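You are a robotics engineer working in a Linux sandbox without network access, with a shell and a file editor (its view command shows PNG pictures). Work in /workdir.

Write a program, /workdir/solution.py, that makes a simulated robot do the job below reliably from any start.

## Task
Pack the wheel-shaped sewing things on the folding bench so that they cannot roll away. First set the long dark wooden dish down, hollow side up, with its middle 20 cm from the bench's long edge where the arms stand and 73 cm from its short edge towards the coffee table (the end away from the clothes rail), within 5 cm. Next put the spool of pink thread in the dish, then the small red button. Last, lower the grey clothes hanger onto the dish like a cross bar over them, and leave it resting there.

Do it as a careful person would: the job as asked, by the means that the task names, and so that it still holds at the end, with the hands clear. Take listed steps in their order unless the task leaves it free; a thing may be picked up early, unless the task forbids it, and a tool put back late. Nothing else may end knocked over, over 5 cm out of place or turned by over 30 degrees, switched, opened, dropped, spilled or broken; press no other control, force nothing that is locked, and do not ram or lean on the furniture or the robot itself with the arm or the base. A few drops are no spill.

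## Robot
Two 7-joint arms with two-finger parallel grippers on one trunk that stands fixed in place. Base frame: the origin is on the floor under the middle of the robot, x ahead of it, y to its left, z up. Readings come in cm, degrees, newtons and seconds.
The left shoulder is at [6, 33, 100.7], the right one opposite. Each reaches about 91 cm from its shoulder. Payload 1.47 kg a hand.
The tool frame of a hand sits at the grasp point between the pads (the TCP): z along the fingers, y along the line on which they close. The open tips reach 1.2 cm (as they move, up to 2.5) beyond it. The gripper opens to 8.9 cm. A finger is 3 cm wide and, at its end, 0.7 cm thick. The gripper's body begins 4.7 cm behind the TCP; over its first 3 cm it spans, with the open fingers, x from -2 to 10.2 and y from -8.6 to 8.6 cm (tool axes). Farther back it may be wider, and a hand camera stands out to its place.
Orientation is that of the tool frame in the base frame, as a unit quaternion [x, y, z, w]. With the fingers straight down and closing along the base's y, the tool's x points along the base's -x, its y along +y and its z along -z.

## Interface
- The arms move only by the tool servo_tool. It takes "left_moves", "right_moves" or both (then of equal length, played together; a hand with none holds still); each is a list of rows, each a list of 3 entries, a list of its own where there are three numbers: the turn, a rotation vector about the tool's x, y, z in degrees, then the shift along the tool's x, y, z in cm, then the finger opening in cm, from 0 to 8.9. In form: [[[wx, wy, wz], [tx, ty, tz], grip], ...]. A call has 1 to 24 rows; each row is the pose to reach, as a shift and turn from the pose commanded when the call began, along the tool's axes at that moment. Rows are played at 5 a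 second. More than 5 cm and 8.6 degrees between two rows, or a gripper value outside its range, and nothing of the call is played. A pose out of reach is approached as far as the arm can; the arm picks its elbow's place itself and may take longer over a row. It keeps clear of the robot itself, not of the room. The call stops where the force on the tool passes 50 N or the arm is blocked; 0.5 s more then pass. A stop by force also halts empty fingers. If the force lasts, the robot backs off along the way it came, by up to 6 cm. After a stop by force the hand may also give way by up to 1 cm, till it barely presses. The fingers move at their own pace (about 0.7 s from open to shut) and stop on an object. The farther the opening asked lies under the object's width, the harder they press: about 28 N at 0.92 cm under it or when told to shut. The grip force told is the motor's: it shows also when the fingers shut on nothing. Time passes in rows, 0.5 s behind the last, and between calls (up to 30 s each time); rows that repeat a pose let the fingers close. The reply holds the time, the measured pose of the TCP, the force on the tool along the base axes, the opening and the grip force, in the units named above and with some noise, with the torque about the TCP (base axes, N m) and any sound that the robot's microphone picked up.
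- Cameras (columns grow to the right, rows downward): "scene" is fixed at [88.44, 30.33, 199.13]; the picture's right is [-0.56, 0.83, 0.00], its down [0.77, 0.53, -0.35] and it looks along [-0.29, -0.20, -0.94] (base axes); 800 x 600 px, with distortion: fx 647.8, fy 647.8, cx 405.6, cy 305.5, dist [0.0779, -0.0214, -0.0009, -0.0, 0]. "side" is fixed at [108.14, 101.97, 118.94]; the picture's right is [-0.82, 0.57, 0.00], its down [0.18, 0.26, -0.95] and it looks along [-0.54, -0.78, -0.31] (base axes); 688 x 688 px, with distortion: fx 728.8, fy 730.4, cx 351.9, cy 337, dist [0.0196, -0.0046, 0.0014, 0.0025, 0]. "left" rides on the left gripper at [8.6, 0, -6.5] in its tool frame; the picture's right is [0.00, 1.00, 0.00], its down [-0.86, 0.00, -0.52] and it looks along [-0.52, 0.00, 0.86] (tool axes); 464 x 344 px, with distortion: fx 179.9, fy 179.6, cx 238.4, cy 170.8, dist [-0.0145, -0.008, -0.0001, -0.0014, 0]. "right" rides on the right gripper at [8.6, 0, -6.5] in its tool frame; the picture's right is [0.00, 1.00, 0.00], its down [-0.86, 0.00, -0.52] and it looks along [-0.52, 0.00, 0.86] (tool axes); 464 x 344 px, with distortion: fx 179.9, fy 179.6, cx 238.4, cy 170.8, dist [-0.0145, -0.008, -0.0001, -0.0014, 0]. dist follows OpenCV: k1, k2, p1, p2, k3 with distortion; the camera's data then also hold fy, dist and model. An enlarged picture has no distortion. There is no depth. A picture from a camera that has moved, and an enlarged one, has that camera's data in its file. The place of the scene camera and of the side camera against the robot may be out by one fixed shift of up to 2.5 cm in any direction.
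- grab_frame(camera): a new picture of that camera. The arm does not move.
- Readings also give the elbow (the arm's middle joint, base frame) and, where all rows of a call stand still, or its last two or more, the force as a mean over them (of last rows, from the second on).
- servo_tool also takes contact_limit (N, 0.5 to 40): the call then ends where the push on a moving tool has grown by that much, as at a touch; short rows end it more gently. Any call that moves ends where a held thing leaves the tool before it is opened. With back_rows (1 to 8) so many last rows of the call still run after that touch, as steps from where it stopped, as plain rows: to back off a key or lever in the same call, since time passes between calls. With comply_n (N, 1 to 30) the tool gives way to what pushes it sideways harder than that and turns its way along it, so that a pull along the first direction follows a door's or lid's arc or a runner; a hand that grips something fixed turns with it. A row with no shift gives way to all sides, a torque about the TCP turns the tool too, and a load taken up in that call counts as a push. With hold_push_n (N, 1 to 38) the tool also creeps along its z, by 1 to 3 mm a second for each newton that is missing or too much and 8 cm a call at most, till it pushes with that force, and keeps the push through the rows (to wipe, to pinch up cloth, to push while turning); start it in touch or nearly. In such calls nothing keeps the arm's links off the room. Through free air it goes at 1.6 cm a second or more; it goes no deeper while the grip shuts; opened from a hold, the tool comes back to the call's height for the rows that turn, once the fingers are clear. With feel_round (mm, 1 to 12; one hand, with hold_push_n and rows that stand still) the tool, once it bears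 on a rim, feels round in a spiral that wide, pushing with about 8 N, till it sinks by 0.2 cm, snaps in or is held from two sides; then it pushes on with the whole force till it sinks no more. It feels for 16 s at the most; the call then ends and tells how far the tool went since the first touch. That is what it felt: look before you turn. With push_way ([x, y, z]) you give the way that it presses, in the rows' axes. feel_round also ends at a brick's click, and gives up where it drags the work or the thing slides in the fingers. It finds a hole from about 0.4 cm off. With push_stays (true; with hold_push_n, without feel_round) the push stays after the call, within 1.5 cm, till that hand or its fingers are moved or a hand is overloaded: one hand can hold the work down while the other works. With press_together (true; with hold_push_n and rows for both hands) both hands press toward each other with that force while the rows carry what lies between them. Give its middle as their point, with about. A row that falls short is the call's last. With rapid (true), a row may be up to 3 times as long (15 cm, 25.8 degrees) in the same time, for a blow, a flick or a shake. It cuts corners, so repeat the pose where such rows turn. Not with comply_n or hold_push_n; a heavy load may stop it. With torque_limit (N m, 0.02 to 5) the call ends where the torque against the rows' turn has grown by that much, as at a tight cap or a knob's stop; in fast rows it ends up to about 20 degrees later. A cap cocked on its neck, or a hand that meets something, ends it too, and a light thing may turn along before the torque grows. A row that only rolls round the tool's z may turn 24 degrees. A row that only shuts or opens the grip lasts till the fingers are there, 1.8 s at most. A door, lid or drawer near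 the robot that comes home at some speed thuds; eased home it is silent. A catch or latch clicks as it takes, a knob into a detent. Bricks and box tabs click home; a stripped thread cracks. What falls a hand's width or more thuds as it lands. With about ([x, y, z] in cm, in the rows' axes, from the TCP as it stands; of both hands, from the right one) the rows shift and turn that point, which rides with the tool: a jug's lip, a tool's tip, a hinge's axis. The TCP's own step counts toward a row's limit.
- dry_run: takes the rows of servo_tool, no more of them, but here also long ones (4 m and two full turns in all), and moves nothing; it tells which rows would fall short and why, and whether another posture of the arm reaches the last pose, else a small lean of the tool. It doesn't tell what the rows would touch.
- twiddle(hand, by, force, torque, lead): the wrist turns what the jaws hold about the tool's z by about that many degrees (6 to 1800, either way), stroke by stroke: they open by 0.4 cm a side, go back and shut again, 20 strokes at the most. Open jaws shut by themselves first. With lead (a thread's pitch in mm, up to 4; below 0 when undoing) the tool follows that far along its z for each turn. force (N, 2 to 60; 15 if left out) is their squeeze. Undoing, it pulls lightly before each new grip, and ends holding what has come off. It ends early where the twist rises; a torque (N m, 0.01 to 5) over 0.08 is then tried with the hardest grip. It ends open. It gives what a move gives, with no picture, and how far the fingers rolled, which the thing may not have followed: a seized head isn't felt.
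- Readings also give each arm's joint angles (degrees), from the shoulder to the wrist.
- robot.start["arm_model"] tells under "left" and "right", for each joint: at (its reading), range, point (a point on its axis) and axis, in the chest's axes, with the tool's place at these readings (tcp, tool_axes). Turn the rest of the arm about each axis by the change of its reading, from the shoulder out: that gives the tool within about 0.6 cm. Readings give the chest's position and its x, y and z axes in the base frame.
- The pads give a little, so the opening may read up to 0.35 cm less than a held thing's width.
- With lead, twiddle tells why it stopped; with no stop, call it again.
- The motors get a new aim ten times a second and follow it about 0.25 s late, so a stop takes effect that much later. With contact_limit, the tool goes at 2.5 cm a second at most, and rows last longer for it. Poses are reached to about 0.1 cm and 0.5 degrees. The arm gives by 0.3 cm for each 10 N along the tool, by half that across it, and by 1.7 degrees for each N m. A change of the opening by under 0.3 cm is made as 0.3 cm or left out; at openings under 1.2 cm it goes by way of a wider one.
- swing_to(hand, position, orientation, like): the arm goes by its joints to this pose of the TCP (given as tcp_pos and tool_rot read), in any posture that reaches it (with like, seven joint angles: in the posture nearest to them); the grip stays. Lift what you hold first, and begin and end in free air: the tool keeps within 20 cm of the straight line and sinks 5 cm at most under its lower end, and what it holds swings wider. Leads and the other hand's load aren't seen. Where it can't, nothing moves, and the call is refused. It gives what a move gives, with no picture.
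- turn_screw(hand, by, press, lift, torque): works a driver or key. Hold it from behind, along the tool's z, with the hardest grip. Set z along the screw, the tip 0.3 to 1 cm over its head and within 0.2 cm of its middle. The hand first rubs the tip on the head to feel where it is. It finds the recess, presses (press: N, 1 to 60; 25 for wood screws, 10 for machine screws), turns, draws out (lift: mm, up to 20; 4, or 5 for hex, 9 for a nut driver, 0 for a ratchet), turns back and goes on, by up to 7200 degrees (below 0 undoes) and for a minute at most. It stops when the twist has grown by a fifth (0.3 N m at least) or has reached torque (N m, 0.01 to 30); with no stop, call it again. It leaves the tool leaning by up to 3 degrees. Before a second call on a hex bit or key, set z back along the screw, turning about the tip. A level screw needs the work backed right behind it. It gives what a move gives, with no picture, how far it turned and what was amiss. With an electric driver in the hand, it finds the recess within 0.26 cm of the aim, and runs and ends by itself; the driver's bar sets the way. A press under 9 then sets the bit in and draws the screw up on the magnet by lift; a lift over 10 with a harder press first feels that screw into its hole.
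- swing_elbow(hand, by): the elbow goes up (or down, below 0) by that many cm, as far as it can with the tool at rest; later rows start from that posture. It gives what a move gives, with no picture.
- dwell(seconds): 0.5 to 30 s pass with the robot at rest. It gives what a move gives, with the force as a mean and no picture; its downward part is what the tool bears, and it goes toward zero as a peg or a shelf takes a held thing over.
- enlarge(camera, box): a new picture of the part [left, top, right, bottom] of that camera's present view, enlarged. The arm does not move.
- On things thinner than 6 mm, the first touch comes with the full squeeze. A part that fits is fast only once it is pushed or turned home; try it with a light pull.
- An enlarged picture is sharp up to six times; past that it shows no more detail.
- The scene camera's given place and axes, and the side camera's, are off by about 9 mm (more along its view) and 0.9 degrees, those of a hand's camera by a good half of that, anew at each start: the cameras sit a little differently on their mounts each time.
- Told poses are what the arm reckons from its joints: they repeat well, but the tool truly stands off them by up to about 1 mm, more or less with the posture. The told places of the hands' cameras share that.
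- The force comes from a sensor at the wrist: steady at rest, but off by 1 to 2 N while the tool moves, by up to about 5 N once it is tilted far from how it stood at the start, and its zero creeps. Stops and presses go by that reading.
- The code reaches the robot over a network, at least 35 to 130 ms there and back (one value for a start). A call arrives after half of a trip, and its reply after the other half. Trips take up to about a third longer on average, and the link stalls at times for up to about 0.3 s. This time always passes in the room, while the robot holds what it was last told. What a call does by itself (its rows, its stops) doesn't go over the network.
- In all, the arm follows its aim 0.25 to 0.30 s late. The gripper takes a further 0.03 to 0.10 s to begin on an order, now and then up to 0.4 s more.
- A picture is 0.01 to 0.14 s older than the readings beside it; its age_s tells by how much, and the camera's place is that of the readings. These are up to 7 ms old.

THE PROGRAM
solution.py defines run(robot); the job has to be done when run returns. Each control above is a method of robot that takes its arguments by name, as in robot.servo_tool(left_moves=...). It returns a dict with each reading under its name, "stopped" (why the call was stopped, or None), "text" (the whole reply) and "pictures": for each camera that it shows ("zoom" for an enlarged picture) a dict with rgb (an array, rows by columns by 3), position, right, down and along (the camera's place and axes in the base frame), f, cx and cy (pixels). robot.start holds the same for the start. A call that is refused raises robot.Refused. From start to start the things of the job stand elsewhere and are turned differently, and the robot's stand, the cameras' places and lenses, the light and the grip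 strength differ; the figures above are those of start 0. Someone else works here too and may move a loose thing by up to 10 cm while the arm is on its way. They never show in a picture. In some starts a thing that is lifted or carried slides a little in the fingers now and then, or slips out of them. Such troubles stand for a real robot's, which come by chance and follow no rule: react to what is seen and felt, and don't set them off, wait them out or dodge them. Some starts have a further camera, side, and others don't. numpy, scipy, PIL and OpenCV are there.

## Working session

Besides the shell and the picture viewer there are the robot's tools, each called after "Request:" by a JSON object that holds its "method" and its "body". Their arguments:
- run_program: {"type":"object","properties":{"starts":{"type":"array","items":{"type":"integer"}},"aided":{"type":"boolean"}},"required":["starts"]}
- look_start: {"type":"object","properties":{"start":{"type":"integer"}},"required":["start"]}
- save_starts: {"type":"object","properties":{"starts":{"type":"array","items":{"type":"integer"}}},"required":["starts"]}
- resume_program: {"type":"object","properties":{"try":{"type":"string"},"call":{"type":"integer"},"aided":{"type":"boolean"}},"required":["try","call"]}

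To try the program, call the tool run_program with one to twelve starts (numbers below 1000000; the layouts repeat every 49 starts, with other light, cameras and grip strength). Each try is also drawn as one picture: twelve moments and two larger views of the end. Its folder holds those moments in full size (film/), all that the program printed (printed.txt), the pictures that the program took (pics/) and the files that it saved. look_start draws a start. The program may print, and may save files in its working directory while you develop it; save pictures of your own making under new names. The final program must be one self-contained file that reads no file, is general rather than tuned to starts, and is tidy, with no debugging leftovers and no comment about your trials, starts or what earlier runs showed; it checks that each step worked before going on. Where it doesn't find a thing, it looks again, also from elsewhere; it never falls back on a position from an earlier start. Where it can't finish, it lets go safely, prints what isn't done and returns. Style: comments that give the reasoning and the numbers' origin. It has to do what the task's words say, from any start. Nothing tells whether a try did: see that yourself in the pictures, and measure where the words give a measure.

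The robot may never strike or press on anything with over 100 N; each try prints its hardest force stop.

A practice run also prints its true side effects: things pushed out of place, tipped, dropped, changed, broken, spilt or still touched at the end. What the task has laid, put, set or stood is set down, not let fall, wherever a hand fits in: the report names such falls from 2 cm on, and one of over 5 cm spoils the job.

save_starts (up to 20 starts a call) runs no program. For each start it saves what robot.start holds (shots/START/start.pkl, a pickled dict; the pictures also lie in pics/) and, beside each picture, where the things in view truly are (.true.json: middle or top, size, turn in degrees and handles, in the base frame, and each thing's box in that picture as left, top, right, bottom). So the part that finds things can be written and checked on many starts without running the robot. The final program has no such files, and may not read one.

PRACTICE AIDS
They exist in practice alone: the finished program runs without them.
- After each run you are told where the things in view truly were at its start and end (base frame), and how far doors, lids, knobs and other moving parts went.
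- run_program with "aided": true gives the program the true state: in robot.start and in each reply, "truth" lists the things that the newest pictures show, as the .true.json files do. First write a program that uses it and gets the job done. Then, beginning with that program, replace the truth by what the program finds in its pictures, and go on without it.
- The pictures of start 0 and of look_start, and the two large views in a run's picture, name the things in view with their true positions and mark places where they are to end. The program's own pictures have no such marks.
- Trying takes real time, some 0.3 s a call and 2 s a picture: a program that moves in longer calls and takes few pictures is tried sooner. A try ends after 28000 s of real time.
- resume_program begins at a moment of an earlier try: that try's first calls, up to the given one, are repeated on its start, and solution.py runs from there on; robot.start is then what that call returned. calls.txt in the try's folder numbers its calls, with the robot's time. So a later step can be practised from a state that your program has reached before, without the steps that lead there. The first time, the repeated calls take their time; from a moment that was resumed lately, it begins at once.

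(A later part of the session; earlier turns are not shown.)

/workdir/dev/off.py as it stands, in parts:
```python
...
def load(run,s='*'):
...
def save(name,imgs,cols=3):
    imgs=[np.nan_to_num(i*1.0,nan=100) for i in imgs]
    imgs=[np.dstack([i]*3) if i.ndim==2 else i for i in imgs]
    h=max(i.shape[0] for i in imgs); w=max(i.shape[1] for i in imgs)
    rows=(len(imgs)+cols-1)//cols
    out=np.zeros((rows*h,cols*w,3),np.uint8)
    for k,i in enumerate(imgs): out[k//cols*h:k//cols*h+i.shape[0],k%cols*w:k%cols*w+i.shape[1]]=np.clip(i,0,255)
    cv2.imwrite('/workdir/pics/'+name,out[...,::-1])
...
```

View /workdir/pics/final_ends.png

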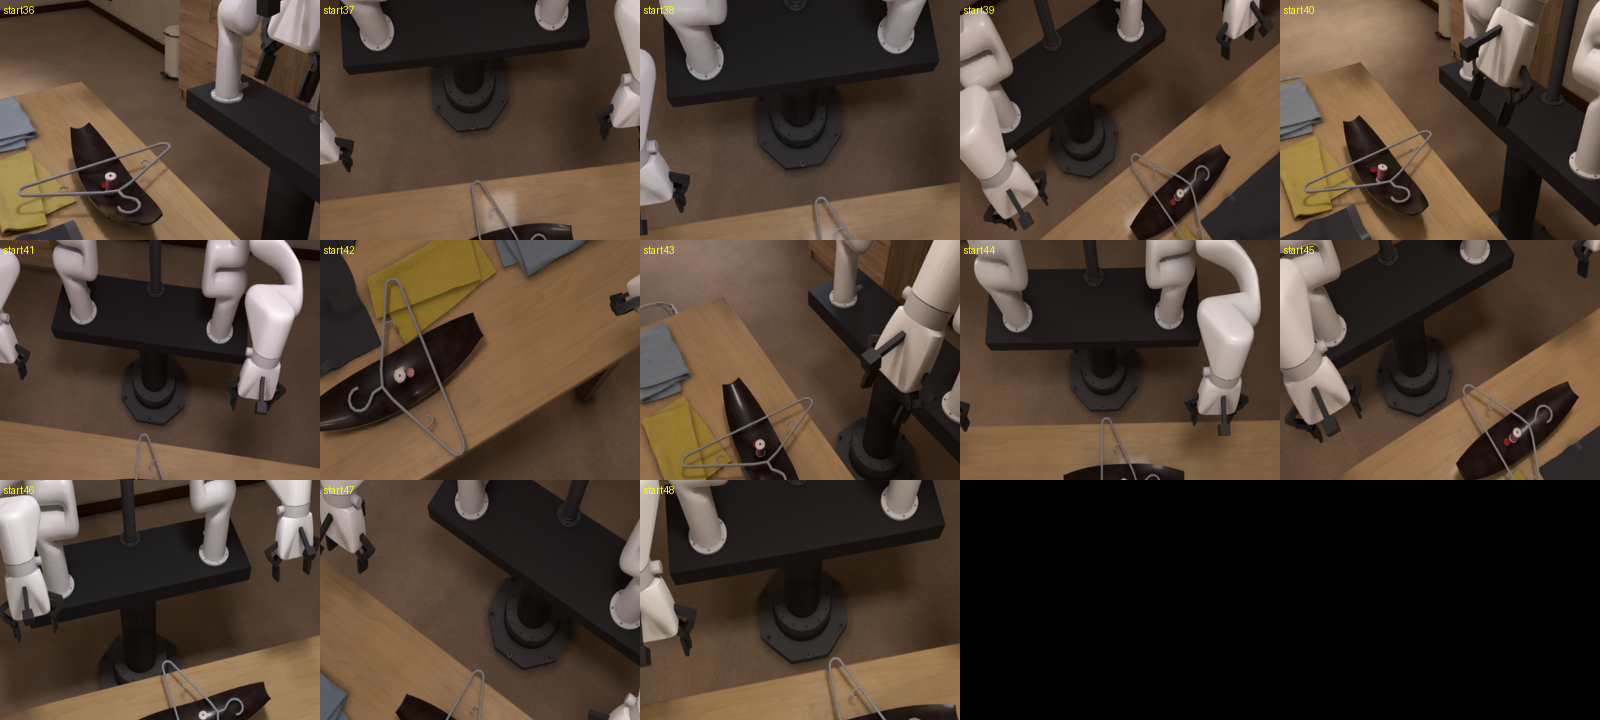

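```bash
cd /workdir && python3 - <<'E'
from PIL import Image, ImageDraw
import glob, json, numpy as np
runs=[f'runs/030_start{s}' for s in range(36,48)]+['runs/031_start48']
W,H=340,252
sheet=Image.new('RGB',(W*5,H*3))
for i,r in enumerate(runs):
    f=sorted(glob.glob(r+'/pics/*_right.png'))[-1]
    im=Image.open(f).convert('RGB').crop((70,0,370,222)).resize((W,H),Image.LANCZOS)
    ImageDraw.Draw(im).text((4,4),r.split('_')[-1],fill=(255,255,0))
    sheet.paste(im,((i%5)*W,(i//5)*H))
sheet.save('pics/final_ends2.png')
# camera places of all pictures that are not overview pictures: shows what each round went for
for r in ['runs/030_start37','runs/030_start38','runs/030_start39','runs/030_start42','runs/031_start48']:
    print(r)
    out=[]
    for f in sorted(glob.glob(r+'/pics/*.json')):
        if 'scene' in f or 'side' in f or f.endswith('true.json'): continue
        d=json.load(open(f)); p=np.array(d['position'])
        out.append('|' if p[2]>118 else f"{f.split('/')[-1][:5]}({p[0]:.0f},{p[1]:.0f},{p[2]:.0f})")
    print(' '.join(out))
E
```

```text
runs/030_start37
000_l(36,42,114) | | | | | | | 028_r(67,8,92) | | | 052_l(66,39,109) | | | | 080_r(66,16,109) | | | | 110_l(69,-13,95) 117_l(82,5,93) | | | | 135_r(72,3,91) 144_r(80,4,94) | | | | 162_r(63,-43,93) 171_r(75,11,97) | | | |
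runs/030_start38
| 000_r(29,-12,117) | | | | | | 027_l(63,24,109) | | | | 060_l(68,-8,94) | | | 075_l(56,-13,93) | | | 096_l(68,-3,93) 103_l(79,6,93) | | | | 122_r(62,-6,91) 130_r(75,6,94) | | | | 148_r(70,-41,91) 158_r(72,-2,95) | | | |
runs/030_start39
| | | | | | | | 029_r(53,9,92) | | | 052_l(70,25,109) | | | | 084_l(69,-4,93) 091_l(79,6,93) | | | | 110_l(69,13,91) | | | 131_r(70,2,91) 139_r(75,7,93) | | | | 157_r(70,-40,91) 166_r(72,-1,95) | | | |
runs/030_start42
000_l(31,24,114) | | | | | | | 028_l(64,6,92) | | | 051_r(65,5,92) | | | 076_l(67,13,109) | | | | 107_l(66,-16,95) 115_l(78,6,93) | | | | 133_r(64,3,91) 141_r(76,8,93) | | | | 159_r(70,-40,91) 169_r(73,-0,95) | | | |
runs/031_start48
| 000_r(29,-10,117) | | | | | | 026_l(71,15,109) | | | | 059_r(64,6,95) | | | 084_r(78,-7,91) | | | 104_l(69,22,109) | | | | 134_l(70,-1,93) | | | 148_l(68,6,93) 155_l(79,6,93) | | | | 173_r(71,-18,91) 182_r(75,7,93) | | | | 200_r(70,-40,91) 209_r(72,-1,95) | | | |
```

View /workdir/pics/final_ends2.png

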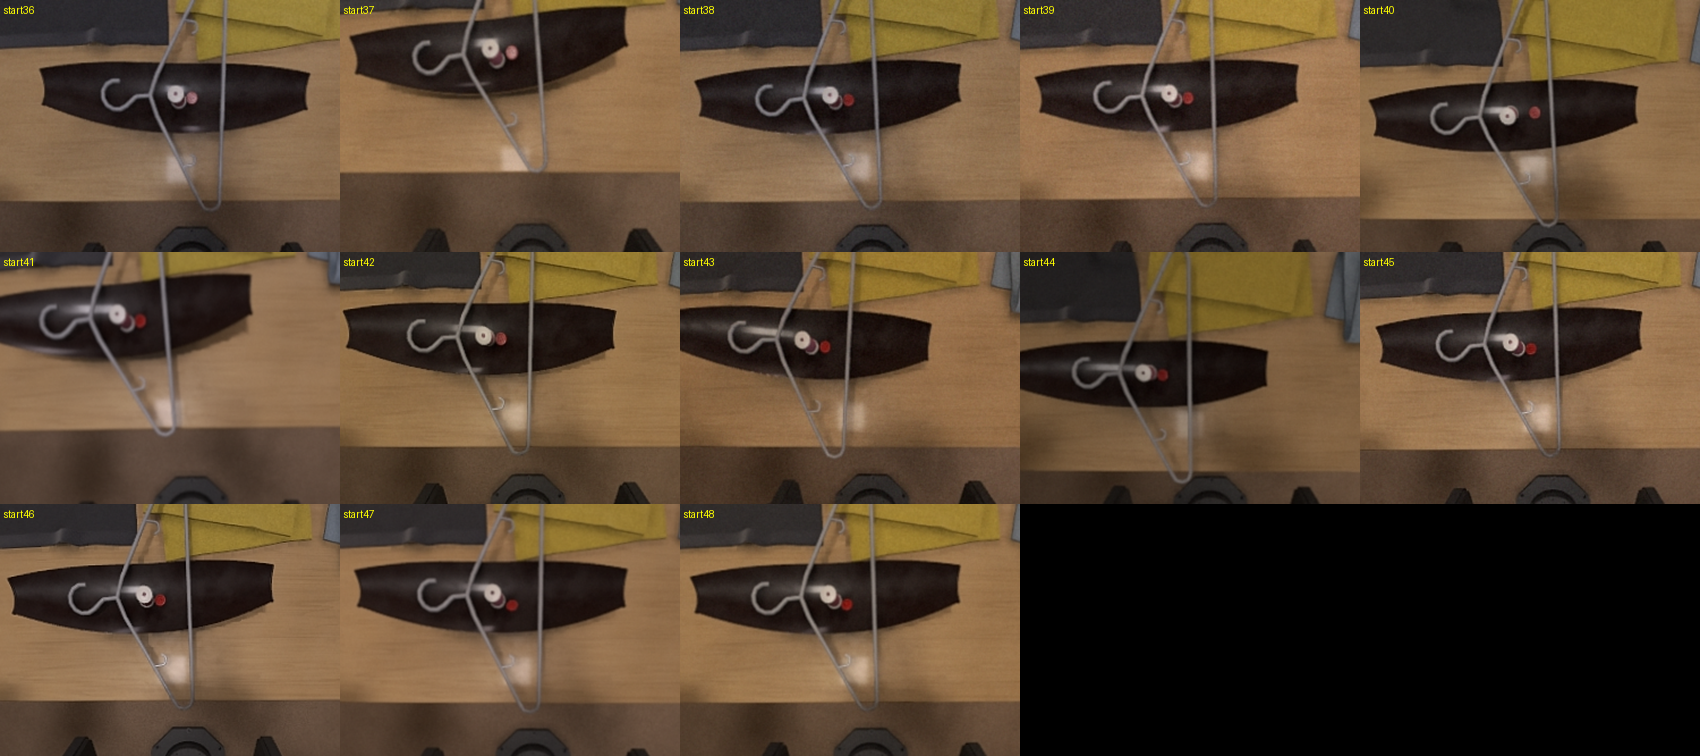

